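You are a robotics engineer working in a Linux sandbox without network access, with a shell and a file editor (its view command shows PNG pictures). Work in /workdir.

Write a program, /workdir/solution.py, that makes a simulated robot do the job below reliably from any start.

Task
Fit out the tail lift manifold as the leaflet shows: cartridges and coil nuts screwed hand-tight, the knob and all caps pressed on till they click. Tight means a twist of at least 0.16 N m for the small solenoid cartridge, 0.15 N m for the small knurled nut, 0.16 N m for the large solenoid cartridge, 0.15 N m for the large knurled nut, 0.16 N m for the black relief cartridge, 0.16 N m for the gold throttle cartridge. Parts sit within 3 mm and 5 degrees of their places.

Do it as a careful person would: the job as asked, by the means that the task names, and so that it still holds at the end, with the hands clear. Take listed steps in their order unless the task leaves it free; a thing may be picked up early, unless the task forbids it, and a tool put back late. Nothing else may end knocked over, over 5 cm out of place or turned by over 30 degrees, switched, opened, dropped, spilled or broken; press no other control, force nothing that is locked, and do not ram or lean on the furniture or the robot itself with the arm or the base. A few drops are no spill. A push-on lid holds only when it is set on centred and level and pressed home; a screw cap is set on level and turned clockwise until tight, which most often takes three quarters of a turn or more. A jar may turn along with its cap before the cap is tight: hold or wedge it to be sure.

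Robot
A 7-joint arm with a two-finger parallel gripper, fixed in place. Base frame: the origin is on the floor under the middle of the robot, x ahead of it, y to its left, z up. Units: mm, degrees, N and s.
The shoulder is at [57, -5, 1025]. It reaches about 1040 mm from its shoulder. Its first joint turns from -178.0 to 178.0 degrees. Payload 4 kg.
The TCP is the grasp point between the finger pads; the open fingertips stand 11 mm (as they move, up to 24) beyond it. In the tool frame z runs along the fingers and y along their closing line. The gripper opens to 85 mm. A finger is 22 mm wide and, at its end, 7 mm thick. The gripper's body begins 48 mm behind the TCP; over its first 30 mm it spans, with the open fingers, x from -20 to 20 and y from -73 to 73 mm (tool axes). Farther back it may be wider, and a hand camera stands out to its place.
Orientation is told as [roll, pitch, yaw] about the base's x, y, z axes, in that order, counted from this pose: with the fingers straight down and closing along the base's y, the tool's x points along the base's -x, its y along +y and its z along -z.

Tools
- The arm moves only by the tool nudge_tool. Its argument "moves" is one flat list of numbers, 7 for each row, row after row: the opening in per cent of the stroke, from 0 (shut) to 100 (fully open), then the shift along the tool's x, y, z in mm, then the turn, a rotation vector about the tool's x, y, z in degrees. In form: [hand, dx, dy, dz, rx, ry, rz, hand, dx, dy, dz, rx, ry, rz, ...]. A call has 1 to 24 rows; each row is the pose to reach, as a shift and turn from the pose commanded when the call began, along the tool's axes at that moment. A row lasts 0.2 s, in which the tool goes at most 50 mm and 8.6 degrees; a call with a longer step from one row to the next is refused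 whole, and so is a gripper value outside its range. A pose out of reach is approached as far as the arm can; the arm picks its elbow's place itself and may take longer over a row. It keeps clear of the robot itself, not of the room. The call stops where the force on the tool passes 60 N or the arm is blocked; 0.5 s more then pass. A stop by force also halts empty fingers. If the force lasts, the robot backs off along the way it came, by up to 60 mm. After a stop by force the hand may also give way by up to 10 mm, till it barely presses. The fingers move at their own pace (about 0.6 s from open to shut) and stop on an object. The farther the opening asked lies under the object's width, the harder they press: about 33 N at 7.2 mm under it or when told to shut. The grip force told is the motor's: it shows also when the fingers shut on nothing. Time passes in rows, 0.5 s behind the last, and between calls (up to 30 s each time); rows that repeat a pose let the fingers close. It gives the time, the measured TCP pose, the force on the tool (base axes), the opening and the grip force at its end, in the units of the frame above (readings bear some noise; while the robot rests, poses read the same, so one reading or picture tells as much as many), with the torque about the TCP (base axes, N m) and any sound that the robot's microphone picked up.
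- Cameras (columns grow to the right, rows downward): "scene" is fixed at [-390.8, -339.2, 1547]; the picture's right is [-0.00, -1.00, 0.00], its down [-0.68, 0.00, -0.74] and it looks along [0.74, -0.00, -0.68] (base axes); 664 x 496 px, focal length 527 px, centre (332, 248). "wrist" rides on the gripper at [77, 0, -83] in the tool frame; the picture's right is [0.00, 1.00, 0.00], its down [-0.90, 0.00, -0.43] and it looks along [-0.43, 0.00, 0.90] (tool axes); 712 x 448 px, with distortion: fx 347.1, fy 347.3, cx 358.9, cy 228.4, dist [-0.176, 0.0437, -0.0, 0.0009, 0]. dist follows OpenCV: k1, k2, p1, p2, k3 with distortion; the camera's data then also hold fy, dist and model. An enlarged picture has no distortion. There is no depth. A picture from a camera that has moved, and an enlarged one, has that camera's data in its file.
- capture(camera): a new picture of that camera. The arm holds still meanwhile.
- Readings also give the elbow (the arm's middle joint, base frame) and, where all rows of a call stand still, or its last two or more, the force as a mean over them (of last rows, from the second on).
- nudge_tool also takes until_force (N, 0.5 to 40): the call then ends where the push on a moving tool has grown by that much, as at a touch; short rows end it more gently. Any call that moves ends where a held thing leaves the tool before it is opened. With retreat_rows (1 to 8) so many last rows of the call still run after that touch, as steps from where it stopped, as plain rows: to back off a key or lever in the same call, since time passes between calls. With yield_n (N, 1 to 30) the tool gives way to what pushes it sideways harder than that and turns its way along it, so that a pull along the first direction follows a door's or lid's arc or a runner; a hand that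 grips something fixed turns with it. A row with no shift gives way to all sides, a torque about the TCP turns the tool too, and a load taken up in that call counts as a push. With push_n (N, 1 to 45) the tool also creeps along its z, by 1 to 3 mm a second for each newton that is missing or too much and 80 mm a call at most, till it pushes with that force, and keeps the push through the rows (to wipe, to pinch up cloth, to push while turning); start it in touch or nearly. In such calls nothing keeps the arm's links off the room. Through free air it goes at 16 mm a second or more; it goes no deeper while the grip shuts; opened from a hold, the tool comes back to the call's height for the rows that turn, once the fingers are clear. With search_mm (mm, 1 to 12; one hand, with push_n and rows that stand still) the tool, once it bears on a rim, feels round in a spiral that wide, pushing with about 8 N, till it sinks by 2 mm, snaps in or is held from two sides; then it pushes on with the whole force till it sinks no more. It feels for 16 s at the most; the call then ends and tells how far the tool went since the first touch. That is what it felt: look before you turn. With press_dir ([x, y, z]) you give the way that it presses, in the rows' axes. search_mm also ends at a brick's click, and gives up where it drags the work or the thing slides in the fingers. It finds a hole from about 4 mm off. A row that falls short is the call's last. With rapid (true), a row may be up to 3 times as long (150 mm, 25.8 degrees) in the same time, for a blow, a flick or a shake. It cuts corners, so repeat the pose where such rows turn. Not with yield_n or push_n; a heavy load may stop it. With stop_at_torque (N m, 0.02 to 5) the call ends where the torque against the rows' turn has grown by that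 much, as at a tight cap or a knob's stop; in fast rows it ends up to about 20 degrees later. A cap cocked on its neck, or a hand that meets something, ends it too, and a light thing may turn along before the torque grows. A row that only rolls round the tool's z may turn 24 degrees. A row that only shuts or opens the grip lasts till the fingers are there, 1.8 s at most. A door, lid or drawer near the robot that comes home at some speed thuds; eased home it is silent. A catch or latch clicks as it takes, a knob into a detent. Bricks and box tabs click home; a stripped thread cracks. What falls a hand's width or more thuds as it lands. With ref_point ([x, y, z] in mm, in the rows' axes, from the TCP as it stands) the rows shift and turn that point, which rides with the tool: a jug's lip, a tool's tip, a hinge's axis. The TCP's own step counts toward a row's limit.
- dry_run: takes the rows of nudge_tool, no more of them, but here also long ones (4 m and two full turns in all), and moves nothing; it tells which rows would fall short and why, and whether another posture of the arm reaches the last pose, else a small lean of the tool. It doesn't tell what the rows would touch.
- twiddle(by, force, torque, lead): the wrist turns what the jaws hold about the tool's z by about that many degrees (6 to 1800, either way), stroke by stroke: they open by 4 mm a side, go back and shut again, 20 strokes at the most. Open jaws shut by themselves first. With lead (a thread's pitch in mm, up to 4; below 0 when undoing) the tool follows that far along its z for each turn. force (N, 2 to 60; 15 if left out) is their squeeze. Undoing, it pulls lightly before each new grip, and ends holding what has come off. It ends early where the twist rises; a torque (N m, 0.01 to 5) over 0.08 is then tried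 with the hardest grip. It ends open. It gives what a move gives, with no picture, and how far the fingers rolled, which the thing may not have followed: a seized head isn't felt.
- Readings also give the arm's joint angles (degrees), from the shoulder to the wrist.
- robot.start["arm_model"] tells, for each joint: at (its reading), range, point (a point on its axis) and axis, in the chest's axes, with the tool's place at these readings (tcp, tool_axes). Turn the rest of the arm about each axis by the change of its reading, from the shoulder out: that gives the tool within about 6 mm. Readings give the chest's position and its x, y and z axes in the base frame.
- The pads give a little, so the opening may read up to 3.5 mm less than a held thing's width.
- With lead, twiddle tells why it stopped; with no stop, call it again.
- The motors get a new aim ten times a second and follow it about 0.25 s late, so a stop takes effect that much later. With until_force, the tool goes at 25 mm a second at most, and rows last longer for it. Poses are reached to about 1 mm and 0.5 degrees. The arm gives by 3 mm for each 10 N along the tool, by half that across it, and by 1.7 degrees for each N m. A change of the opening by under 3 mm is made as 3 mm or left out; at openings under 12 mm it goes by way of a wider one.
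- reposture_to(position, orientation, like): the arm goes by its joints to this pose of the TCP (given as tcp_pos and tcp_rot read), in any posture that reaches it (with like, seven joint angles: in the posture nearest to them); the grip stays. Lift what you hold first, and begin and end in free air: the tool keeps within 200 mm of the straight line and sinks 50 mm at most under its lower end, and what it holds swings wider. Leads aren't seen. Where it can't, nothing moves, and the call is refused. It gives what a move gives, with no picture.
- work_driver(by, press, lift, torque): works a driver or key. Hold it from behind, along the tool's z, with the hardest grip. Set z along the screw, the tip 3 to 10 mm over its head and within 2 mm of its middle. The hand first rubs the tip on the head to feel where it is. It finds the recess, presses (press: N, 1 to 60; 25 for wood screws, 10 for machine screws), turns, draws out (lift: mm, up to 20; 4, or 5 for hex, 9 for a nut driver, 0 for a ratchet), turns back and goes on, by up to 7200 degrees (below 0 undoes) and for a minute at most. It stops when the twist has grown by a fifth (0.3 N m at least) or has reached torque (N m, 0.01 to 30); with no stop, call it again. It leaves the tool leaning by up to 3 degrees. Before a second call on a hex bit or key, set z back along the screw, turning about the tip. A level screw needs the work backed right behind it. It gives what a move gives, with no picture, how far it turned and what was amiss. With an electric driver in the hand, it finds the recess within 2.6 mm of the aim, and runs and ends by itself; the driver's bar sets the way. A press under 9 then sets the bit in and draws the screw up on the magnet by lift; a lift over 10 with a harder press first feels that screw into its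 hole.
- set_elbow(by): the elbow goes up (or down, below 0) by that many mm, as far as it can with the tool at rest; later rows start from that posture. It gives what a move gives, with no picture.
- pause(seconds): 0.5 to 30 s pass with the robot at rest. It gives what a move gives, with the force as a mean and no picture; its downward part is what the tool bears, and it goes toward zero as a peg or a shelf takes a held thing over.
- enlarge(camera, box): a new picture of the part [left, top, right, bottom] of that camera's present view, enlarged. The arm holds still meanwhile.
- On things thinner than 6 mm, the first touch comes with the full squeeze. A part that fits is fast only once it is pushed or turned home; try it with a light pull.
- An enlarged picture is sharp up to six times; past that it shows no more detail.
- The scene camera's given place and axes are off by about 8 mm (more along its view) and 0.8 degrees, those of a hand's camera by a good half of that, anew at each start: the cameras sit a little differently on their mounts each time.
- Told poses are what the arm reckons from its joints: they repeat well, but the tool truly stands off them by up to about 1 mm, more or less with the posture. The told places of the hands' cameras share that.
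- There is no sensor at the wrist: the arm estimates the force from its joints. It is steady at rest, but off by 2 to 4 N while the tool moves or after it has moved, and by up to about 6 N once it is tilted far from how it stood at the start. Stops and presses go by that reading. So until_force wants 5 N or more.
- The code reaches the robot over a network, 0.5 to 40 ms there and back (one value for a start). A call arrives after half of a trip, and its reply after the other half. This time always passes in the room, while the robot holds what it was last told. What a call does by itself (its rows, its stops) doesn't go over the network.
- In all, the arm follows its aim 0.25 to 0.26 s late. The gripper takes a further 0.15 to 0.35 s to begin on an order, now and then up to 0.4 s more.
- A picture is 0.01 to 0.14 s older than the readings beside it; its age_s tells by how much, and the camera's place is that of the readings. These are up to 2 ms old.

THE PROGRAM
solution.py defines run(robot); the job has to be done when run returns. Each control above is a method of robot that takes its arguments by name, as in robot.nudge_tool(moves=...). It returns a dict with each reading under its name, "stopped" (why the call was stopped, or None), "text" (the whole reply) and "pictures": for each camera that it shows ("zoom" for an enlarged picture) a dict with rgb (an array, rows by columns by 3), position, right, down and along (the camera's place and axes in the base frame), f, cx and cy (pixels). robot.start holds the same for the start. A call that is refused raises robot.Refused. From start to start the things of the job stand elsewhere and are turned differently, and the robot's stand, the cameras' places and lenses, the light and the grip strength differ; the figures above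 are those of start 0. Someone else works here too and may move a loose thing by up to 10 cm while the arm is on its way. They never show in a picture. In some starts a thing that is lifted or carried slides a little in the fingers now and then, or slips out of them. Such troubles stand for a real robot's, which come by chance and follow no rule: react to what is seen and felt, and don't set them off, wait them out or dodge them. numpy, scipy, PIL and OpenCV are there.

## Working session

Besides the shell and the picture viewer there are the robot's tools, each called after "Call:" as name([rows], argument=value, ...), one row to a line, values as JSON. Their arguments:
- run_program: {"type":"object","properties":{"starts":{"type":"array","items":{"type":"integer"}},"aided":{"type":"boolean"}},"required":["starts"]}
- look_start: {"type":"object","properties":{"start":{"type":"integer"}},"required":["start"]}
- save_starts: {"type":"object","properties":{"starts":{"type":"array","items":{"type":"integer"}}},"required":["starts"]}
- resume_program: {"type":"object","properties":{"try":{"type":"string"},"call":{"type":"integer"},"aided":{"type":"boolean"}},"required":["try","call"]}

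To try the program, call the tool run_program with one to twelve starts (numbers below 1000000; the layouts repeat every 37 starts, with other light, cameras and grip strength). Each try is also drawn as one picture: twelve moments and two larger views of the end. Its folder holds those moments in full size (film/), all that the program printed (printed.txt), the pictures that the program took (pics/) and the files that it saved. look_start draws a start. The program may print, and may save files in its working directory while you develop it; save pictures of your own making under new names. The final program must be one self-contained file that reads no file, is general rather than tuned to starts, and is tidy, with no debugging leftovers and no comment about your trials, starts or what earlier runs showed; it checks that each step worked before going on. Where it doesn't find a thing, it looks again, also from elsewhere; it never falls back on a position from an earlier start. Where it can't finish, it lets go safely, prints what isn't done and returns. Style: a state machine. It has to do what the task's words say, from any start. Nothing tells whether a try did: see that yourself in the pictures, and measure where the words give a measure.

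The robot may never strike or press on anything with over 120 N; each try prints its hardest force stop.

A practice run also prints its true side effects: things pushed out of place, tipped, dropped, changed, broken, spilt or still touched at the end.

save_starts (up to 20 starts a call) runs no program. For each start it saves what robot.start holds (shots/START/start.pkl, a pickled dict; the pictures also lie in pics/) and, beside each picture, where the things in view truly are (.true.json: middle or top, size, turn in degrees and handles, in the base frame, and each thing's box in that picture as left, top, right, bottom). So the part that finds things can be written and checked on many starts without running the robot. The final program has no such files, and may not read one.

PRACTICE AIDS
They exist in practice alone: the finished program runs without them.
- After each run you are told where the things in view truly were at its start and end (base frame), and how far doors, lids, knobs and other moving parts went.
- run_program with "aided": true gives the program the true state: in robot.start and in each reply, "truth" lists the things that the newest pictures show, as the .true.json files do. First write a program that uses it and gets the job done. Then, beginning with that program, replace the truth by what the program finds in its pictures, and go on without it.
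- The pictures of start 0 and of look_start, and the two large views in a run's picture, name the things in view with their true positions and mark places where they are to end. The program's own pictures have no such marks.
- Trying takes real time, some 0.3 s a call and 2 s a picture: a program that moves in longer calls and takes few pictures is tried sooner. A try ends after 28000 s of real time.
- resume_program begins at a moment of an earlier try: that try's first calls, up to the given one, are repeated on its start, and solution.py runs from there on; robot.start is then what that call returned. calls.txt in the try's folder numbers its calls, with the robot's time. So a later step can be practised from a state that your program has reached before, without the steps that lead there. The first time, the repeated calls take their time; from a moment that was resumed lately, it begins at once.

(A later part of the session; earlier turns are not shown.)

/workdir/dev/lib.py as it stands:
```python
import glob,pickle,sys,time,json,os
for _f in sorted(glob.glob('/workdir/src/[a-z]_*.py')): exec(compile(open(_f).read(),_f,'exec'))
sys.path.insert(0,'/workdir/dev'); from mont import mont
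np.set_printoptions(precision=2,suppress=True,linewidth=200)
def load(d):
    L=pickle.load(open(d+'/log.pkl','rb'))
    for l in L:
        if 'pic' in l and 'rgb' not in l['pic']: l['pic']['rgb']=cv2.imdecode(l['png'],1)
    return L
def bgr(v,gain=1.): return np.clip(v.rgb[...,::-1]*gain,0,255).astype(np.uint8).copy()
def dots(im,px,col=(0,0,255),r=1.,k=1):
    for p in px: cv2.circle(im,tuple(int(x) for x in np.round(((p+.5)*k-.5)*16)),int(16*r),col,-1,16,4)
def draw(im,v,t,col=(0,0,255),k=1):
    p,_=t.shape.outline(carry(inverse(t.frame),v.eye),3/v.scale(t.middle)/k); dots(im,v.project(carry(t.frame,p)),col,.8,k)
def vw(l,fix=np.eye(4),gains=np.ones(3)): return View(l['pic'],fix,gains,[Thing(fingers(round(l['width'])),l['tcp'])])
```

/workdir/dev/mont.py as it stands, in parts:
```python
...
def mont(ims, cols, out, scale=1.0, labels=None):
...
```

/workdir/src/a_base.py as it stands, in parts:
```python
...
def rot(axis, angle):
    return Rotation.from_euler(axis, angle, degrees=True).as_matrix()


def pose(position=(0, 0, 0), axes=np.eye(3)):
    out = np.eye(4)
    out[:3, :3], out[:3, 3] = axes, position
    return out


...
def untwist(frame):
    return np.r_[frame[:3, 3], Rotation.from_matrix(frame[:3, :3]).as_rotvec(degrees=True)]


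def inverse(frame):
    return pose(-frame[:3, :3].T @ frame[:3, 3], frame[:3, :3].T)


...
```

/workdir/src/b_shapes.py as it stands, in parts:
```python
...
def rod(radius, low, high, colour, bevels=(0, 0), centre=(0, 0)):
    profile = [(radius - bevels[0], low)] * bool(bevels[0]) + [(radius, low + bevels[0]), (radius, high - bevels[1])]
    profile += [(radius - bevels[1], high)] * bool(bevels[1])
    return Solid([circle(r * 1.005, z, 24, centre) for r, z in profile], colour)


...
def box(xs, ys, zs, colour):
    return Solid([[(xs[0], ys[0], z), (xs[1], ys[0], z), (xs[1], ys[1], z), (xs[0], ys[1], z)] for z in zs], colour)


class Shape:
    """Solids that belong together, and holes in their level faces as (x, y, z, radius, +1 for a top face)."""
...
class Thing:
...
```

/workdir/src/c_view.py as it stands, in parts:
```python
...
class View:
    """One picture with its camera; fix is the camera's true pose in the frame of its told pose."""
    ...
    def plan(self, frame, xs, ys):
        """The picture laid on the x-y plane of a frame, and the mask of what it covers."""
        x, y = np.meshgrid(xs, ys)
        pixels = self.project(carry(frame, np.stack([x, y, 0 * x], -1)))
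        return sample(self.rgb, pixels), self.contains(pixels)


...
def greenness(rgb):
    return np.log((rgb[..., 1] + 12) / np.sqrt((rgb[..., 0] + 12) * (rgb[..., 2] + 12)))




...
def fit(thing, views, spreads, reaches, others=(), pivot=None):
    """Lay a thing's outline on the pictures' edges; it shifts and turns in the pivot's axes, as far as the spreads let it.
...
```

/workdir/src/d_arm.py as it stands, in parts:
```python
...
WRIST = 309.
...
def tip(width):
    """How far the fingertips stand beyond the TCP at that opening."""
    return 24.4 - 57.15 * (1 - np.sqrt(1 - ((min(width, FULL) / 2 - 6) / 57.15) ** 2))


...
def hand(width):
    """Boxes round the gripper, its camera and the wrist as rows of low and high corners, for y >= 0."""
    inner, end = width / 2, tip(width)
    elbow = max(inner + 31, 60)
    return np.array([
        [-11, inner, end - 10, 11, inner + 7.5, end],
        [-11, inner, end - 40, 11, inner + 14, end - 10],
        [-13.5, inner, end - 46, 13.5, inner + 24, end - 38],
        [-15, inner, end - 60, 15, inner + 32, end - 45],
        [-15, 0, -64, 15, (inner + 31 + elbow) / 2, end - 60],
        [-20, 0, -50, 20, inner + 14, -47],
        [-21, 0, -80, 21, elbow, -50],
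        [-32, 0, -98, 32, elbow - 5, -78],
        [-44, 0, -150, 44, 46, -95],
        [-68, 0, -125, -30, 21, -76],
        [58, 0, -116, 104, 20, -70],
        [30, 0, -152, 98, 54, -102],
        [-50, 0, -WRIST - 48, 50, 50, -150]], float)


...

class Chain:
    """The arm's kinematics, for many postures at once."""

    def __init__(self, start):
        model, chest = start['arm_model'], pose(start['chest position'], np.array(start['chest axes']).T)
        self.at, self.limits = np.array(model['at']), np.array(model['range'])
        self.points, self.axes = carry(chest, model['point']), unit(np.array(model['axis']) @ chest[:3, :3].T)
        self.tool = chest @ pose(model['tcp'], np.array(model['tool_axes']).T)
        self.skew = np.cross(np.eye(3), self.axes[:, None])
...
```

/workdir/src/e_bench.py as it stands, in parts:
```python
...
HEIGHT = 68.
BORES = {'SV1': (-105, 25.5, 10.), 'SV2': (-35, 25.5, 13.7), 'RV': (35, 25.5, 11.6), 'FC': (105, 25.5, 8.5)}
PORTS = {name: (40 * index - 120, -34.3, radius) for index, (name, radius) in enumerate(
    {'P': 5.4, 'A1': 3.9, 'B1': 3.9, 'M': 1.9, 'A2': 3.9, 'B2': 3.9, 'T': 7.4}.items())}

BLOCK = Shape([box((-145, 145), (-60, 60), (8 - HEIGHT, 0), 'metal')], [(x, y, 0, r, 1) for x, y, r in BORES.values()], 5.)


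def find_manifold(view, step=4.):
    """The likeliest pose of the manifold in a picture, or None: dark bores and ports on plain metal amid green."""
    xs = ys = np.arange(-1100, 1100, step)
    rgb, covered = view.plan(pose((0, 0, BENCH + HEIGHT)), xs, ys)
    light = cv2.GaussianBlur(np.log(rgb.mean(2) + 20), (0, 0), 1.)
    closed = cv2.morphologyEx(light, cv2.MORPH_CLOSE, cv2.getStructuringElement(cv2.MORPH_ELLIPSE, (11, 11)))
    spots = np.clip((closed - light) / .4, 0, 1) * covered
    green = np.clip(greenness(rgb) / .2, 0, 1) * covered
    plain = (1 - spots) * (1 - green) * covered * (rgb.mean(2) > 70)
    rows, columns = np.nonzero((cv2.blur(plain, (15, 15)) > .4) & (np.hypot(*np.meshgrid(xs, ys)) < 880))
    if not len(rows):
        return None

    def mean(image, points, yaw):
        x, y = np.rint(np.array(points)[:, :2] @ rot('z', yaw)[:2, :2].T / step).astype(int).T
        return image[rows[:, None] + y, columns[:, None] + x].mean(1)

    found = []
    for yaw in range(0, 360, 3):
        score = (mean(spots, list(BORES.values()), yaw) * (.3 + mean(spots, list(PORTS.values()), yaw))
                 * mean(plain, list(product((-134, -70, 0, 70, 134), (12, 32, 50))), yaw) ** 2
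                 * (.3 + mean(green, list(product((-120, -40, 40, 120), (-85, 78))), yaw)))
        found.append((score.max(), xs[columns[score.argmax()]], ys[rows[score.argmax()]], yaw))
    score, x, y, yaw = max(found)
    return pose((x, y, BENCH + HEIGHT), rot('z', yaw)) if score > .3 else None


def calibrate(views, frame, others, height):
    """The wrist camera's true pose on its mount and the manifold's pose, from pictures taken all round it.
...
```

Call:
run_program(starts=[3,5,8,10,13,17,21,26,29,33], aided=true)

```text
start 3: the program ran to its end; ended at 85 s after 58 calls; force stops 0; side effects: none; picture: runs/013_start3/film.png
truly, at the start (base frame, mm): small coil spacer middle [605.0, -370.0, 744.0], turned -104.0 degrees; small valve coil middle [654.0, 67.0, 760.0], turned 96.0 degrees; large coil spacer middle [376.0, -283.0, 744.0], turned 112.0 degrees; large valve coil middle [795.0, -228.0, 765.0], turned -67.0 degrees; small solenoid cartridge middle [653.0, -146.0, 753.0], turned 108.0 degrees; small knurled nut middle [556.0, -170.0, 747.0], turned -133.0 degrees; large solenoid cartridge middle [730.0, -23.0, 758.0], turned -23.0 degrees; large knurled nut middle [436.0, -173.0, 747.0], turned -23.0 degrees; black relief cartridge middle [538.0, -87.0, 757.0], turned 117.0 degrees; gold throttle cartridge middle [513.0, -240.0, 757.0], turned 38.0 degrees; orange tamper cap middle [428.0, -312.0, 752.0], turned -27.0 degrees; green throttle knob middle [460.0, -517.0, 749.0], turned 164.0 degrees; red port cap middle [300.0, -408.0, 748.0], turned 26.0 degrees; yellow port cap middle [229.0, -559.0, 748.0], turned 45.0 degrees; yellow port cap middle [356.0, -644.0, 748.0], turned 164.0 degrees; black port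 cap middle [321.0, -700.0, 748.0], turned -126.0 degrees
truly, at the end (base frame, mm): small coil spacer middle [605.0, -370.0, 744.0], turned -104.0 degrees; small valve coil middle [654.0, 67.0, 760.0], turned 96.0 degrees; large coil spacer middle [376.0, -283.0, 744.0], turned 112.0 degrees; large valve coil middle [795.0, -228.0, 765.0], turned -67.0 degrees; small solenoid cartridge middle [653.0, -146.0, 753.0], turned 108.0 degrees; small knurled nut middle [556.0, -170.0, 747.0], turned -133.0 degrees; large solenoid cartridge middle [730.0, -23.0, 758.0], turned -23.0 degrees; large knurled nut middle [436.0, -173.0, 747.0], turned -23.0 degrees; black relief cartridge middle [538.0, -87.0, 757.0], turned 117.0 degrees; gold throttle cartridge middle [513.0, -240.0, 757.0], turned 38.0 degrees; orange tamper cap middle [428.0, -312.0, 752.0], turned -27.0 degrees; green throttle knob middle [460.0, -517.0, 749.0], turned 164.0 degrees; red port cap middle [300.0, -408.0, 748.0], turned 26.0 degrees; yellow port cap middle [229.0, -559.0, 748.0], turned 45.0 degrees; yellow port cap middle [356.0, -644.0, 748.0], turned 164.0 degrees; black port cap middle [321.0, -700.0, 748.0], turned -126.0 degrees

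start 5: the program crashed; ended at 29 s after 16 calls; force stops 0; side effects: none; picture: runs/013_start5/film.png
truly, at the start (base frame, mm): small coil spacer middle [293.0, -395.0, 744.0], turned 170.0 degrees; small valve coil middle [616.0, -112.0, 760.0], turned -75.0 degrees; large coil spacer middle [318.0, -343.0, 744.0], turned -51.0 degrees; large valve coil middle [553.0, -449.0, 765.0], turned -159.0 degrees; small solenoid cartridge middle [722.0, -438.0, 753.0], turned -145.0 degrees; small knurled nut middle [718.0, -147.0, 747.0], turned -179.0 degrees; large solenoid cartridge middle [483.0, -303.0, 758.0], turned -69.0 degrees; large knurled nut middle [184.0, -413.0, 747.0], turned 72.0 degrees; black relief cartridge middle [518.0, -161.0, 757.0], turned 23.0 degrees; gold throttle cartridge middle [400.0, -574.0, 753.0], turned 123.0 degrees; orange tamper cap middle [92.0, -729.0, 752.0], turned 108.0 degrees; green throttle knob middle [164.0, -597.0, 749.0], turned -164.0 degrees; red port cap middle [194.0, -649.0, 748.0], turned -2.0 degrees; yellow port cap middle [264.0, -680.0, 748.0], turned 174.0 degrees; yellow port cap middle [163.0, -724.0, 748.0], turned -90.0 degrees; black port cap middle [190.0, -806.0, 748.0], turned 68.0 degrees
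truly, at the end (base frame, mm): small coil spacer middle [293.0, -395.0, 744.0], turned 170.0 degrees; large coil spacer middle [318.0, -343.0, 744.0], turned -51.0 degrees; large valve coil middle [553.0, -449.0, 765.0], turned -159.0 degrees; small solenoid cartridge middle [722.0, -438.0, 753.0], turned -145.0 degrees; large solenoid cartridge middle [483.0, -303.0, 758.0], turned -69.0 degrees; large knurled nut middle [184.0, -413.0, 747.0], turned 72.0 degrees; black relief cartridge middle [518.0, -161.0, 757.0], turned 23.0 degrees; gold throttle cartridge middle [400.0, -574.0, 753.0], turned 123.0 degrees; orange tamper cap middle [92.0, -729.0, 752.0], turned 108.0 degrees; green throttle knob middle [164.0, -597.0, 749.0], turned -164.0 degrees; red port cap middle [194.0, -649.0, 748.0], turned -2.0 degrees; yellow port cap middle [264.0, -680.0, 748.0], turned 174.0 degrees; yellow port cap middle [163.0, -724.0, 748.0], turned -90.0 degrees; black port cap middle [190.0, -806.0, 748.0], turned 68.0 degrees; yellow port cap middle [98.0, -556.0, 748.0], turned 98.0 degrees; yellow port cap middle [297.0, -831.0, 748.0], turned -118.0 degrees
Traceback (most recent call last):
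  File "solution.py", line 628, in run
    try: work(robot)
         ~~~~^^^^^^^
  File "solution.py", line 644, in work
    go(station(x, 50, 335, 21)); a.picture(tag='survey')
    ~~^^^^^^^^^^^^^^^^^^^^^^^^^
  File "solution.py", line 636, in go
    path = list(C.forward(np.linspace(a.joints, q, 20))[0]); path[0] = a.tcp; path[-1] = g
                          ~~~~~~~~~~~^^^^^^^^^^^^^^^^^
TypeError: unsupported operand type(s) for -: 'NoneType' and 'float'

start 8: the program ran to its end; ended at 86 s after 58 calls; force stops 0; side effects: none; picture: runs/013_start8/film.png
truly, at the start (base frame, mm): small coil spacer middle [443.0, -75.0, 744.0], turned 125.0 degrees; small valve coil middle [835.0, -233.0, 760.0], turned 22.0 degrees; large coil spacer middle [277.0, -322.0, 744.0], turned -97.0 degrees; large valve coil middle [460.0, 6.0, 765.0], turned -87.0 degrees; small solenoid cartridge middle [532.0, -169.0, 753.0], turned -161.0 degrees; small knurled nut middle [392.0, -102.0, 747.0], turned 113.0 degrees; large solenoid cartridge middle [602.0, -75.0, 758.0], turned -168.0 degrees; large knurled nut middle [378.0, -237.0, 747.0], turned 45.0 degrees; black relief cartridge middle [601.0, -318.0, 756.0], turned 56.0 degrees; gold throttle cartridge middle [549.0, -60.0, 753.0], turned -122.0 degrees; orange tamper cap middle [205.0, -413.0, 752.0], turned -152.0 degrees; green throttle knob middle [227.0, -714.0, 749.0], turned -164.0 degrees; red port cap middle [93.0, -761.0, 748.0], turned 14.0 degrees; yellow port cap middle [465.0, -469.0, 748.0], turned 165.0 degrees; yellow port cap middle [187.0, -525.0, 748.0], turned 110.0 degrees; black port cap middle [131.0, -666.0, 748.0], turned -92.0 degrees
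truly, at the end (base frame, mm): small coil spacer middle [443.0, -75.0, 744.0], turned 125.0 degrees; large coil spacer middle [277.0, -322.0, 744.0], turned -97.0 degrees; large valve coil middle [460.0, 6.0, 765.0], turned -87.0 degrees; small solenoid cartridge middle [532.0, -169.0, 753.0], turned -161.0 degrees; small knurled nut middle [392.0, -102.0, 747.0], turned 113.0 degrees; large solenoid cartridge middle [602.0, -75.0, 758.0], turned -168.0 degrees; large knurled nut middle [378.0, -237.0, 747.0], turned 45.0 degrees; black relief cartridge middle [601.0, -318.0, 756.0], turned 56.0 degrees; gold throttle cartridge middle [549.0, -60.0, 753.0], turned -122.0 degrees; orange tamper cap middle [205.0, -413.0, 752.0], turned -152.0 degrees; green throttle knob middle [227.0, -714.0, 749.0], turned -164.0 degrees; red port cap middle [93.0, -761.0, 748.0], turned 14.0 degrees; yellow port cap middle [465.0, -469.0, 748.0], turned 165.0 degrees; yellow port cap middle [187.0, -525.0, 748.0], turned 110.0 degrees; black port cap middle [131.0, -666.0, 748.0], turned -92.0 degrees; yellow port cap middle [78.0, -387.0, 748.0], turned 64.0 degrees

start 10: the program ran to its end; ended at 83 s after 58 calls; force stops 0; side effects: none; picture: runs/013_start10/film.png
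truly, at the start (base frame, mm): small coil spacer middle [481.0, -432.0, 744.0], turned -147.0 degrees; small valve coil middle [495.0, 31.0, 760.0], turned 111.0 degrees; large coil spacer middle [533.0, -353.0, 744.0], turned 62.0 degrees; large valve coil middle [305.0, -119.0, 765.0], turned 117.0 degrees; small solenoid cartridge middle [311.0, -226.0, 753.0], turned 133.0 degrees; small knurled nut middle [223.0, -201.0, 747.0], turned -171.0 degrees; large solenoid cartridge middle [763.0, -68.0, 758.0], turned 161.0 degrees; black relief cartridge middle [497.0, -83.0, 757.0], turned 119.0 degrees; gold throttle cartridge middle [638.0, 60.0, 753.0], turned -62.0 degrees; orange tamper cap middle [190.0, -637.0, 752.0], turned -84.0 degrees; green throttle knob middle [-51.0, -508.0, 749.0], turned -158.0 degrees; red port cap middle [57.0, -487.0, 748.0], turned 103.0 degrees; yellow port cap middle [380.0, -514.0, 748.0], turned 133.0 degrees; yellow port cap middle [36.0, -423.0, 748.0], turned -56.0 degrees; black port cap middle [210.0, -535.0, 748.0], turned 110.0 degrees; yellow port cap middle [259.0, -566.0, 748.0], turned 51.0 degrees
truly, at the end (base frame, mm): small coil spacer middle [481.0, -432.0, 744.0], turned -147.0 degrees; small valve coil middle [495.0, 31.0, 760.0], turned 111.0 degrees; large coil spacer middle [533.0, -353.0, 744.0], turned 62.0 degrees; large valve coil middle [305.0, -119.0, 765.0], turned 117.0 degrees; small solenoid cartridge middle [311.0, -226.0, 753.0], turned 133.0 degrees; small knurled nut middle [223.0, -201.0, 747.0], turned -171.0 degrees; large solenoid cartridge middle [763.0, -68.0, 758.0], turned 161.0 degrees; large knurled nut middle [551.0, -292.0, 747.0], turned -158.0 degrees; black relief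 cartridge middle [497.0, -83.0, 757.0], turned 119.0 degrees; gold throttle cartridge middle [638.0, 60.0, 753.0], turned -62.0 degrees; orange tamper cap middle [190.0, -637.0, 752.0], turned -84.0 degrees; green throttle knob middle [-51.0, -508.0, 749.0], turned -158.0 degrees; red port cap middle [57.0, -487.0, 748.0], turned 103.0 degrees; yellow port cap middle [380.0, -514.0, 748.0], turned 133.0 degrees; yellow port cap middle [36.0, -423.0, 748.0], turned -56.0 degrees; black port cap middle [210.0, -535.0, 748.0], turned 110.0 degrees

start 13: the program ran to its end; ended at 84 s after 58 calls; force stops 0; side effects: none; picture: runs/013_start13/film.png
truly, at the start (base frame, mm): small coil spacer middle [674.0, 57.0, 744.0], turned 42.0 degrees; small valve coil middle [561.0, -188.0, 760.0], turned 132.0 degrees; large coil spacer middle [599.0, 21.0, 744.0], turned 176.0 degrees; large valve coil middle [809.0, -74.0, 765.0], turned -59.0 degrees; small solenoid cartridge middle [719.0, 64.0, 753.0], turned 48.0 degrees; small knurled nut middle [504.0, -71.0, 747.0], turned 173.0 degrees; large solenoid cartridge middle [380.0, -200.0, 758.0], turned -46.0 degrees; large knurled nut middle [632.0, -263.0, 747.0], turned -69.0 degrees; black relief cartridge middle [518.0, -236.0, 790.0], turned 149.0 degrees; gold throttle cartridge middle [336.0, -315.0, 753.0], turned -12.0 degrees; orange tamper cap middle [229.0, -558.0, 752.0], turned -33.0 degrees; green throttle knob middle [274.0, -264.0, 749.0], turned -118.0 degrees; red port cap middle [245.0, -485.0, 748.0], turned -9.0 degrees; yellow port cap middle [218.0, -442.0, 748.0], turned 134.0 degrees; yellow port cap middle [146.0, -384.0, 748.0], turned -52.0 degrees; black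 port cap middle [216.0, -319.0, 748.0], turned 53.0 degrees
truly, at the end (base frame, mm): small coil spacer middle [674.0, 57.0, 744.0], turned 42.0 degrees; small valve coil middle [561.0, -188.0, 760.0], turned 132.0 degrees; large coil spacer middle [599.0, 21.0, 744.0], turned 176.0 degrees; large valve coil middle [809.0, -74.0, 765.0], turned -59.0 degrees; small solenoid cartridge middle [719.0, 64.0, 753.0], turned 48.0 degrees; small knurled nut middle [504.0, -71.0, 747.0], turned 173.0 degrees; large solenoid cartridge middle [380.0, -200.0, 758.0], turned -46.0 degrees; large knurled nut middle [632.0, -263.0, 747.0], turned -69.0 degrees; black relief cartridge middle [518.0, -236.0, 790.0], turned 149.0 degrees; gold throttle cartridge middle [336.0, -315.0, 753.0], turned -12.0 degrees; orange tamper cap middle [229.0, -558.0, 752.0], turned -33.0 degrees; green throttle knob middle [274.0, -264.0, 749.0], turned -118.0 degrees; red port cap middle [245.0, -485.0, 748.0], turned -9.0 degrees; yellow port cap middle [218.0, -442.0, 748.0], turned 134.0 degrees; yellow port cap middle [146.0, -384.0, 748.0], turned -52.0 degrees; black port cap middle [216.0, -319.0, 748.0], turned 53.0 degrees

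start 17: the program ran to its end; ended at 84 s after 58 calls; force stops 0; side effects: none; picture: runs/013_start17/film.png
truly, at the start (base frame, mm): small coil spacer middle [431.0, 355.0, 744.0], turned 7.0 degrees; small valve coil middle [453.0, 468.0, 760.0], turned -20.0 degrees; large coil spacer middle [709.0, 276.0, 744.0], turned -101.0 degrees; large valve coil middle [379.0, 259.0, 765.0], turned 113.0 degrees; small solenoid cartridge middle [668.0, 161.0, 753.0], turned 138.0 degrees; small knurled nut middle [350.0, 168.0, 747.0], turned -62.0 degrees; large solenoid cartridge middle [625.0, 409.0, 758.0], turned -177.0 degrees; large knurled nut middle [451.0, 171.0, 747.0], turned 58.0 degrees; black relief cartridge middle [743.0, 452.0, 757.0], turned -156.0 degrees; gold throttle cartridge middle [524.0, 285.0, 753.0], turned 142.0 degrees; orange tamper cap middle [362.0, -238.0, 752.0], turned 145.0 degrees; green throttle knob middle [435.0, -157.0, 749.0], turned 173.0 degrees; red port cap middle [487.0, -119.0, 748.0], turned 31.0 degrees; yellow port cap middle [412.0, -87.0, 748.0], turned -19.0 degrees; yellow port cap middle [650.0, 78.0, 748.0], turned 97.0 degrees; black port cap middle [360.0, 107.0, 748.0], turned -42.0 degrees
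truly, at the end (base frame, mm): small coil spacer middle [431.0, 355.0, 744.0], turned 7.0 degrees; small valve coil middle [453.0, 468.0, 760.0], turned -20.0 degrees; large coil spacer middle [709.0, 276.0, 744.0], turned -101.0 degrees; large valve coil middle [379.0, 259.0, 765.0], turned 113.0 degrees; small solenoid cartridge middle [668.0, 161.0, 753.0], turned 138.0 degrees; small knurled nut middle [350.0, 168.0, 747.0], turned -62.0 degrees; large solenoid cartridge middle [625.0, 409.0, 758.0], turned -177.0 degrees; large knurled nut middle [451.0, 171.0, 747.0], turned 58.0 degrees; black relief cartridge middle [743.0, 452.0, 757.0], turned -156.0 degrees; gold throttle cartridge middle [524.0, 285.0, 753.0], turned 142.0 degrees; orange tamper cap middle [362.0, -238.0, 752.0], turned 145.0 degrees; green throttle knob middle [435.0, -157.0, 749.0], turned 173.0 degrees; red port cap middle [487.0, -119.0, 748.0], turned 31.0 degrees; yellow port cap middle [412.0, -87.0, 748.0], turned -19.0 degrees; yellow port cap middle [650.0, 78.0, 748.0], turned 97.0 degrees; black port cap middle [360.0, 107.0, 748.0], turned -42.0 degrees

start 21: the program crashed; ended at 12 s after 4 calls; force stops 0; side effects: none; picture: runs/013_start21/film.png
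truly, at the start (base frame, mm): small coil spacer middle [460.0, 362.0, 744.0], turned -78.0 degrees; small valve coil middle [409.0, 452.0, 760.0], turned 23.0 degrees; large coil spacer middle [404.0, 514.0, 744.0], turned 100.0 degrees; large valve coil middle [475.0, 177.0, 765.0], turned -11.0 degrees; small solenoid cartridge middle [666.0, 494.0, 753.0], turned 1.0 degrees; small knurled nut middle [407.0, 133.0, 747.0], turned -143.0 degrees; large solenoid cartridge middle [467.0, 272.0, 758.0], turned 82.0 degrees; large knurled nut middle [530.0, 525.0, 747.0], turned -62.0 degrees; black relief cartridge middle [750.0, 485.0, 757.0], turned 129.0 degrees; gold throttle cartridge middle [482.0, 88.0, 753.0], turned -169.0 degrees; orange tamper cap middle [500.0, -104.0, 752.0], turned 132.0 degrees; green throttle knob middle [533.0, -164.0, 749.0], turned -76.0 degrees; red port cap middle [486.0, 6.0, 748.0], turned 148.0 degrees; yellow port cap middle [522.0, -265.0, 748.0], turned -83.0 degrees; yellow port cap middle [712.0, -244.0, 748.0], turned -24.0 degrees; black port cap middle [655.0, -217.0, 748.0], turned -5.0 degrees
truly, at the end (base frame, mm): small coil spacer middle [460.0, 362.0, 744.0], turned -78.0 degrees; small valve coil middle [409.0, 452.0, 760.0], turned 23.0 degrees; large coil spacer middle [404.0, 514.0, 744.0], turned 100.0 degrees; large valve coil middle [475.0, 177.0, 765.0], turned -11.0 degrees; small solenoid cartridge middle [666.0, 494.0, 753.0], turned 1.0 degrees; small knurled nut middle [407.0, 133.0, 747.0], turned -143.0 degrees; large solenoid cartridge middle [467.0, 272.0, 758.0], turned 82.0 degrees; large knurled nut middle [530.0, 525.0, 747.0], turned -62.0 degrees; black relief cartridge middle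 [750.0, 485.0, 757.0], turned 129.0 degrees; gold throttle cartridge middle [482.0, 88.0, 753.0], turned -169.0 degrees; orange tamper cap middle [500.0, -104.0, 752.0], turned 132.0 degrees; green throttle knob middle [533.0, -164.0, 749.0], turned -76.0 degrees; red port cap middle [486.0, 6.0, 748.0], turned 148.0 degrees; yellow port cap middle [522.0, -265.0, 748.0], turned -83.0 degrees; yellow port cap middle [712.0, -244.0, 748.0], turned -24.0 degrees; black port cap middle [655.0, -217.0, 748.0], turned -5.0 degrees
Traceback (most recent call last):
  File "solution.py", line 628, in run
    try: work(robot)
         ~~~~^^^^^^^
  File "solution.py", line 644, in work
    go(station(x, 50, 335, 21)); a.picture(tag='survey')
    ~~^^^^^^^^^^^^^^^^^^^^^^^^^
  File "solution.py", line 636, in go
    path = list(C.forward(np.linspace(a.joints, q, 20))[0]); path[0] = a.tcp; path[-1] = g
                          ~~~~~~~~~~~^^^^^^^^^^^^^^^^^
TypeError: unsupported operand type(s) for -: 'NoneType' and 'float'

start 26: the program ran to its end; ended at 85 s after 58 calls; force stops 0; side effects: none; picture: runs/013_start26/film.png
truly, at the start (base frame, mm): small coil spacer middle [261.0, 477.0, 744.0], turned -128.0 degrees; small valve coil middle [176.0, 328.0, 760.0], turned -146.0 degrees; large coil spacer middle [264.0, 408.0, 744.0], turned -115.0 degrees; large valve coil middle [253.0, 298.0, 765.0], turned 48.0 degrees; small solenoid cartridge middle [282.0, 716.0, 753.0], turned 59.0 degrees; small knurled nut middle [517.0, 438.0, 747.0], turned 90.0 degrees; large solenoid cartridge middle [107.0, 510.0, 758.0], turned 46.0 degrees; large knurled nut middle [387.0, 245.0, 747.0], turned 81.0 degrees; black relief cartridge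 middle [397.0, 557.0, 757.0], turned 127.0 degrees; gold throttle cartridge middle [333.0, 198.0, 753.0], turned -28.0 degrees; orange tamper cap middle [776.0, 134.0, 752.0], turned -53.0 degrees; green throttle knob middle [444.0, 215.0, 749.0], turned 92.0 degrees; red port cap middle [694.0, -67.0, 748.0], turned 31.0 degrees; yellow port cap middle [729.0, 203.0, 748.0], turned -68.0 degrees; yellow port cap middle [674.0, 136.0, 748.0], turned 0.0 degrees; black port cap middle [685.0, 37.0, 748.0], turned -46.0 degrees
truly, at the end (base frame, mm): small coil spacer middle [261.0, 477.0, 744.0], turned -128.0 degrees; small valve coil middle [176.0, 328.0, 760.0], turned -146.0 degrees; large coil spacer middle [264.0, 408.0, 744.0], turned -115.0 degrees; large valve coil middle [253.0, 298.0, 765.0], turned 48.0 degrees; small solenoid cartridge middle [282.0, 716.0, 753.0], turned 59.0 degrees; small knurled nut middle [517.0, 438.0, 747.0], turned 90.0 degrees; large solenoid cartridge middle [107.0, 510.0, 758.0], turned 46.0 degrees; large knurled nut middle [387.0, 245.0, 747.0], turned 81.0 degrees; black relief cartridge middle [397.0, 557.0, 757.0], turned 127.0 degrees; gold throttle cartridge middle [333.0, 198.0, 753.0], turned -28.0 degrees; orange tamper cap middle [776.0, 134.0, 752.0], turned -53.0 degrees; green throttle knob middle [444.0, 215.0, 749.0], turned 92.0 degrees; red port cap middle [694.0, -67.0, 748.0], turned 31.0 degrees; yellow port cap middle [729.0, 203.0, 748.0], turned -68.0 degrees; yellow port cap middle [674.0, 136.0, 748.0], turned 0.0 degrees; black port cap middle [685.0, 37.0, 748.0], turned -46.0 degrees

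start 29: the program ran to its end; ended at 102 s after 74 calls; force stops 0; side effects: none; picture: runs/013_start29/film.png
truly, at the start (base frame, mm): small coil spacer middle [517.0, -10.0, 744.0], turned 165.0 degrees; small valve coil middle [660.0, 87.0, 760.0], turned -83.0 degrees; large coil spacer middle [538.0, -101.0, 744.0], turned 66.0 degrees; large valve coil middle [605.0, -22.0, 765.0], turned -47.0 degrees; small solenoid cartridge middle [552.0, 40.0, 753.0], turned -159.0 degrees; small knurled nut middle [488.0, -150.0, 747.0], turned -69.0 degrees; large solenoid cartridge middle [823.0, -147.0, 758.0], turned 169.0 degrees; large knurled nut middle [415.0, -94.0, 747.0], turned -176.0 degrees; black relief cartridge middle [689.0, -176.0, 757.0], turned 121.0 degrees; gold throttle cartridge middle [597.0, -144.0, 753.0], turned 122.0 degrees; orange tamper cap middle [376.0, -218.0, 752.0], turned 23.0 degrees; green throttle knob middle [134.0, -470.0, 749.0], turned 140.0 degrees; red port cap middle [285.0, -326.0, 748.0], turned -68.0 degrees; yellow port cap middle [562.0, -401.0, 748.0], turned 36.0 degrees; yellow port cap middle [111.0, -608.0, 748.0], turned 83.0 degrees; black port cap middle [191.0, -354.0, 748.0], turned -48.0 degrees
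truly, at the end (base frame, mm): small coil spacer middle [517.0, -10.0, 744.0], turned 165.0 degrees; small valve coil middle [660.0, 87.0, 760.0], turned -83.0 degrees; large coil spacer middle [538.0, -101.0, 744.0], turned 66.0 degrees; large valve coil middle [605.0, -22.0, 765.0], turned -47.0 degrees; small solenoid cartridge middle [552.0, 40.0, 753.0], turned -159.0 degrees; small knurled nut middle [488.0, -150.0, 747.0], turned -69.0 degrees; large solenoid cartridge middle [823.0, -147.0, 758.0], turned 169.0 degrees; large knurled nut middle [415.0, -94.0, 747.0], turned -176.0 degrees; black relief cartridge middle [689.0, -176.0, 757.0], turned 121.0 degrees; gold throttle cartridge middle [597.0, -144.0, 753.0], turned 122.0 degrees; orange tamper cap middle [376.0, -218.0, 752.0], turned 23.0 degrees; green throttle knob middle [134.0, -470.0, 749.0], turned 140.0 degrees; red port cap middle [285.0, -326.0, 748.0], turned -68.0 degrees; yellow port cap middle [562.0, -401.0, 748.0], turned 36.0 degrees; yellow port cap middle [111.0, -608.0, 748.0], turned 83.0 degrees; black port cap middle [191.0, -354.0, 748.0], turned -48.0 degrees

start 33: the program ran to its end; ended at 104 s after 74 calls; force stops 0; side effects: none; picture: runs/013_start33/film.png
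truly, at the start (base frame, mm): small coil spacer middle [633.0, 72.0, 744.0], turned -47.0 degrees; small valve coil middle [725.0, 41.0, 760.0], turned 152.0 degrees; large coil spacer middle [754.0, 127.0, 744.0], turned -87.0 degrees; large valve coil middle [604.0, -14.0, 765.0], turned 150.0 degrees; small solenoid cartridge middle [628.0, -295.0, 753.0], turned 113.0 degrees; small knurled nut middle [833.0, -137.0, 747.0], turned -53.0 degrees; large solenoid cartridge middle [572.0, -138.0, 758.0], turned -83.0 degrees; large knurled nut middle [714.0, -208.0, 747.0], turned 48.0 degrees; black relief cartridge middle [338.0, -236.0, 757.0], turned 54.0 degrees; gold throttle cartridge middle [438.0, -103.0, 753.0], turned -92.0 degrees; orange tamper cap middle [229.0, -323.0, 752.0], turned 161.0 degrees; green throttle knob middle [143.0, -525.0, 749.0], turned -109.0 degrees; red port cap middle [541.0, -427.0, 748.0], turned 105.0 degrees; yellow port cap middle [441.0, -617.0, 748.0], turned 172.0 degrees; yellow port cap middle [410.0, -544.0, 748.0], turned -93.0 degrees; black port cap middle [307.0, -624.0, 748.0], turned 11.0 degrees
truly, at the end (base frame, mm): small coil spacer middle [633.0, 72.0, 744.0], turned -47.0 degrees; small valve coil middle [725.0, 41.0, 760.0], turned 152.0 degrees; large coil spacer middle [754.0, 127.0, 744.0], turned -87.0 degrees; large valve coil middle [604.0, -14.0, 765.0], turned 150.0 degrees; small solenoid cartridge middle [628.0, -295.0, 753.0], turned 113.0 degrees; large solenoid cartridge middle [572.0, -138.0, 758.0], turned -83.0 degrees; black relief cartridge middle [338.0, -236.0, 757.0], turned 54.0 degrees; gold throttle cartridge middle [438.0, -103.0, 753.0], turned -92.0 degrees; orange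 tamper cap middle [229.0, -323.0, 752.0], turned 161.0 degrees; green throttle knob middle [143.0, -525.0, 749.0], turned -109.0 degrees; red port cap middle [541.0, -427.0, 748.0], turned 105.0 degrees; yellow port cap middle [441.0, -617.0, 748.0], turned 172.0 degrees; yellow port cap middle [410.0, -544.0, 748.0], turned -93.0 degrees; black port cap middle [307.0, -624.0, 748.0], turned 11.0 degrees; yellow port cap middle [278.0, -485.0, 748.0], turned 140.0 degrees; yellow port cap middle [305.0, -280.0, 748.0], turned 116.0 degrees
```

```bash
cd /workdir; grep -H -E "False|touch|real|None" runs/013*/out.txt | cut -c1-150 | grep -v "^.*real [3-9]"; grep -c "^True$" runs/013*/out.txt
```

```text
runs/013_start10/out.txt:touch 807.9158333394428 [-0.4, 1.0, 1.7]
runs/013_start13/out.txt:touch 807.8158333394427 [0.4, 2.2, 2.0]
runs/013_start17/out.txt:touch 807.9158333394428 [-1.3, -0.6, 0.6]
runs/013_start26/out.txt:touch 808.1158333394428 [1.0, 0.4, 0.6]
runs/013_start29/out.txt:touch 807.9158333394428 [-2.7, -0.1, -1.2]
runs/013_start3/out.txt:touch 807.9158333394428 [-0.2, 0.4, 0.0]
runs/013_start33/out.txt:touch 808.0158333394428 [-0.1, 0.7, 1.3]
runs/013_start5/out.txt:real 15.851098775863647
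runs/013_start8/out.txt:touch 807.5158333394428 [0.8, -2.3, -0.3]
runs/013_start10/out.txt:0
runs/013_start13/out.txt:0
runs/013_start17/out.txt:0
runs/013_start21/out.txt:0
runs/013_start26/out.txt:0
runs/013_start29/out.txt:2
runs/013_start3/out.txt:0
runs/013_start33/out.txt:2
runs/013_start5/out.txt:0
runs/013_start8/out.txt:0
```

```bash
cd /workdir; cat > tmp/q.py <<'E'
exec(open('dev/lib.py').read())
L=[l for l in load('runs/013_start29') if l['tag']=='hand']; ims=[]
for k,l in enumerate(L):
    v=View(l['pic']); side=k==0
    F=l['tcp']@(pose((0,0,0),rot('x',90)) if side else pose((0,0,0),np.array([[0,0,1],[1,0,0],[0,1,0.]])))
    xs=np.arange(-110,115,.4); ys=np.arange(-180,40,.4)
    im=(255*(v.plan(F,xs,ys)[0][...,::-1]/255)**.6).astype(np.uint8).copy()
    for b in hand(round(l['width'])):
        for sg in (1,-1):
            a0,a1=(b[0],b[3]) if side else (sg*b[1],sg*b[4])
            cv2.rectangle(im,(int((a0+110)/.4),int((b[2]+180)/.4)),(int((a1+110)/.4),int((b[5]+180)/.4)),(0,0,255),1)
    ims.append(im)
mont(ims,2,'tmp/a.png')
E
python tmp/q.py
```

```text
(no output)
```

View /workdir/tmp/a.png

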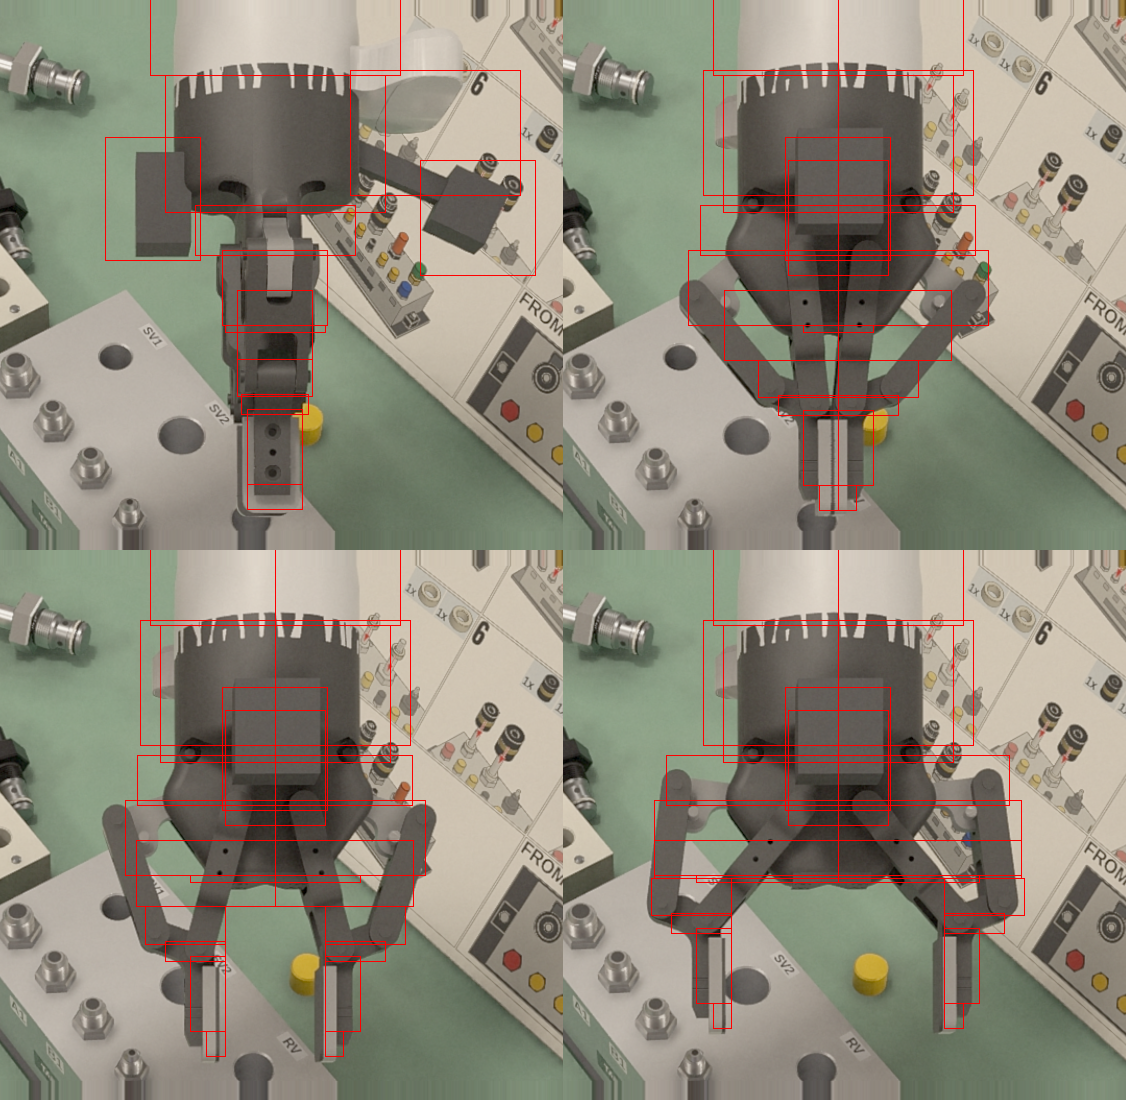

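```bash
cd /workdir; python - <<'E'
s=open('src/d_arm.py').read()
a=s.index("    elbow = max(inner + 31, 60)"); b=s.index("class Chain")
s=s[:a]+'''    widest = 62 + .13 * width
    return np.array([
        [-11, inner, end - 6, 11, inner + 7, end],
        [-11, inner, end - 39, 11, inner + 13.5, end - 6],
        [-15, inner, end - 45, 15, inner + 26, end - 39],
        [-15, inner, end - 58, 15, inner + 33, end - 44],
        [-19, min(inner, .6 * inner + 4), -64, 19, (inner + 35 + widest) / 2, end - 55],
        [-21, 0, -97, 21, widest, -47.5],
        [-39, 0, -150, 39, 40, -94],
        [-56, 0, -123, -28, 19, -78],
        [58, 0, -120, 99, 16, -76],
        [35, 0, -126, 62, 8, -104],
        [30, 0, -172, 82, 51, -126],
        [-46, 0, -WRIST - 46, 46, 46, -150]], float)


@lru_cache(None)
def fingers(width):
    """What hides the view of the wrist camera."""
    return Shape([box(b[0::3], sorted(side * (b[1::3] + (-.5, 0))), b[2::3], 'black')
                  for b in hand(width)[:5] for side in (1, -1)])


def strips(width):
    """The grey edges of the two fingers, which the wrist camera sees and is measured against."""
    return Shape([box((10.95, 11), sorted(side * (width / 2 + np.array([.6, 5.5]))), tip(width) - np.array([37.6, 3.6]),
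                      'grey') for side in (1, -1)])


'''+s[b:]
open('src/d_arm.py','w').write(s)
s=open('src/e_bench.py').read()
a=s.index("PORTS = "); b=s.index("def find_manifold")
s=s[:a]+'''PORTS = {name: (40 * index - 120, -34.3, radius) for index, (name, radius) in enumerate(
    {'P': 9.5, 'A1': 7.5, 'B1': 7.5, 'M': 5.7, 'A2': 7.5, 'B2': 7.5, 'T': 11.}.items())}
BLOCK = Shape([box((-145, 145), (-60, 60), (8 - HEIGHT, 0), 'metal')], [(x, y, 0, r, 1) for x, y, r in BORES.values()], 5.)
PLATE = Shape([box((-171, 171), (-63, 63), (-HEIGHT, 8 - HEIGHT), 'black'),
               box((-168, -145), (-16, 16), (8 - HEIGHT, -38), 'black'),
               box((145, 168), (-16, 16), (8 - HEIGHT, -38), 'black')], spacing=5.)
NIPPLES = [Shape([rod(r + 4.7, 0, 7.5, 'metal', (0, 1), (x, y)), rod(r, 7.5, 22.3, 'metal', (0, 3), (x, y))])
           for x, y, r in PORTS.values()]
RACK_PLACE = pose((-310, 11, 30 - HEIGHT))
RACK = Shape([box((-120, 120), (-21.5, 21.5), (-30, 0), 'white')],
             [(x, 0, 0, r, 1) for x, (_, _, r) in zip((-90, -30, 30, 90), BORES.values())], 5.)
LEAFLET = Shape([box((-212.5, 212.5), (0, 3), (0, 304), 'white')], spacing=10.)
LEAFLET_STAND = Shape([box((-212.5, 212.5), (0, 150), (0, 4), 'white')], spacing=10.)
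LEAFLET_LEAN = pose(axes=rot('x', -28.3))


'''+s[b:]
s+='''

def find_leaflet(views, manifold):
    """The pose of the leaflet's foot line behind the manifold, or None: pale paper above it, green bench below."""
    step, level = 3., manifold @ pose((0, 0, -HEIGHT))
    xs, ys = np.arange(-620, 620, step), np.arange(-120, 560, step)
    plans = [view.plan(level, xs, ys) for view in views]
    count = sum(covered for _, covered in plans) + 1e-6
    green = sum(covered * (greenness(rgb) > .08) for rgb, covered in plans) / count
    paper = sum(covered * (greenness(rgb) < .08) * (rgb.mean(2) > 110) for rgb, covered in plans) / count
    columns, rows = np.meshgrid(np.flatnonzero(abs(xs) < 300), np.flatnonzero((ys > 80) & (ys < 350)))

    def mean(image, points, yaw):
        x, y = np.rint(np.array(points) @ rot('z', yaw)[:2, :2].T / step).astype(int).T
        return image[rows.reshape(-1, 1) + y, columns.reshape(-1, 1) + x].mean(1)

    found, line = [], np.linspace(-205, 205, 11)
    for yaw in np.arange(-36, 37, 1.5):
        score = (mean(paper, list(product(line, (4,))), yaw) * mean(green, list(product(line, (-5,))), yaw)
                 * (1 + mean(green, [(-224, 4), (224, 4)], yaw)))
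        found.append((score.max(), xs[columns.flat[score.argmax()]], ys[rows.flat[score.argmax()]], yaw))
    score, x, y, yaw = max(found)
    if score < .4:
        return None
    foot = level @ pose((x, y, 0), rot('z', yaw))
    sheet, _ = fit(Thing(LEAFLET, foot @ LEAFLET_LEAN), views, (12, 4, 0, 0, 0, 2), (14, 7, 3), [Thing(BLOCK, manifold)], foot)
    return sheet.frame @ inverse(LEAFLET_LEAN)
'''
open('src/e_bench.py','w').write(s)
E
cat >> dev/lib.py <<'E'
DATA=[d for d in sorted(glob.glob('/workdir/runs/01[13]_start*')) if not d.endswith(('start5','start21'))]
def touchz(d): return [float(x.split()[1]) for x in open(d+'/out.txt') if x.startswith('touch')][0]
E
cat > tmp/q.py <<'E'
exec(open('dev/lib.py').read())
R=[]
for d in DATA:
    L=load(d); M=L[0]['M']; z=touchz(d)
    T,q=fit(Thing(BLOCK,M),[vw(L[0])],(20,20,0,0,0,5),(12,8,5,2,1))
    fix,M,q=calibrate([vw(l) for l in L if l['tag']=='cal'],T.frame,(),z); pickle.dump((fix,M),open(d+'/cal.pkl','wb'))
    o=[]
    for l in [L[7],L[10]]+[l for l in L if l['tag'] in('half','shut')]:
        T,qq=fit(Thing(strips(l['width']),l['tcp']),[View(l['pic'],fix)],(2,2,2 if l['width']>80 else 0,0,0,0),(2,1,.6),pivot=l['tcp']); o+=[*untwist(inverse(l['tcp'])@T.frame)[:3 if l['width']>80 else 2],qq]
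    V=[vw(l,fix) for l in L if l['tag']=='survey']; t=time.time()
    F=find_leaflet(V,M); t=time.time()-t; K,qk=fit(Thing(RACK,M@RACK_PLACE),V[:2],(5,5,2,0,0,1),(5,2,1),pivot=M@RACK_PLACE)
    print(d[-7:],round(q,2),np.array(o),'| leaf',untwist(inverse(M)@F)[[0,1,5]].round(),round(t,1),'rack',untwist(inverse(M@RACK_PLACE)@K.frame)[[0,1,2,5]].round(1)); R.append(o[:8]+o[-3:])
print(np.mean(R,0),np.std(R,0))
E
python tmp/q.py
```

```text
_start0 0.81 [ 0.17  0.04 -0.91  0.98  0.29 -0.   -1.04  0.96 -0.28  1.1   1.  ] | leaf [-19. 155. -10.] 0.5 rack [-0.1 -0.3 -0.9 -0. ]
_start1 0.77 [ 1.77  0.21 -0.91  0.99  1.87  0.35 -1.09  0.99  0.24 -0.48  1.  ] | leaf [118. 194.   9.] 0.6 rack [ 0.1 -0.6 -1.1  0. ]
_start2 0.75 [ 1.16  0.28 -0.92  0.99  1.05  0.26 -0.77  0.94  0.53  0.2   0.99] | leaf [100. 190.  -6.] 0.5 rack [-0.9 -0.7 -1.1  0. ]
start10 0.82 [ 1.46 -0.4  -0.84  0.98  1.4  -0.48 -0.66  0.97  2.96  0.03  0.77  0.05  0.11  0.99] | leaf [ 56. 205.   6.] 0.4 rack [-0.6 -0.9 -1.   0. ]
start13 0.8 [ 0.84  0.29 -0.93  0.98  0.77  0.26 -1.1   0.97  3.46  0.37  0.78  0.36 -0.    0.99] | leaf [121. 159.  13.] 0.4 rack [-0.2 -0.7 -1.4 -0. ]
start17 0.76 [ 0.93  0.47 -1.21  0.98  1.15  0.33 -1.23  0.93  0.78  0.04  0.84  0.52  0.83  0.99] | leaf [ 33. 190.  -1.] 0.5 rack [-0.3 -0.3 -1.   0. ]
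start26 0.75 [ 0.92 -0.09 -0.85  0.99  1.27 -0.29 -0.97  0.98  0.27 -0.16  0.72  0.21  0.81  0.97] | leaf [ -2. 171.   0.] 0.4 rack [-0.2 -0.5 -1.4  0. ]
start29 0.82 [ 0.96  0.1  -0.98  0.99  0.9  -0.02 -0.67  0.98  3.06  0.48  0.81  0.31  0.48  1.  ] | leaf [  3. 208.   5.] 0.6 rack [ 0.1 -0.4 -0.9  0. ]
_start3 0.77 [ 1.4  -0.97 -0.82  0.99  1.47 -0.54 -1.05  0.96 -0.39  0.4   0.75 -0.48 -0.26  0.99] | leaf [-78. 183. -18.] 0.5 rack [-0.2 -0.7 -1.4 -0. ]
start33 0.8 [ 1.55  0.55 -1.04  0.99  1.61  0.8  -0.96  0.96  1.86  0.58  0.69  0.95 -0.08  0.99] | leaf [-114.  165.    0.] 0.6 rack [ 0.2 -0.1 -0.9 -0.1]
_start8 0.82 [ 0.53  0.01 -0.69  0.99  0.46 -0.01 -0.74  0.96  3.53  0.49  0.78 -0.07  0.64  1.  ] | leaf [ 97. 191.   8.] 0.6 rack [ 0.4  0.  -0.9  0. ]
[ 1.06  0.04 -0.92  0.98  1.11  0.06 -0.93  0.96  0.21  0.3   0.99] [0.45 0.41 0.13 0.   0.46 0.38 0.18 0.01 0.38 0.48 0.01]
```

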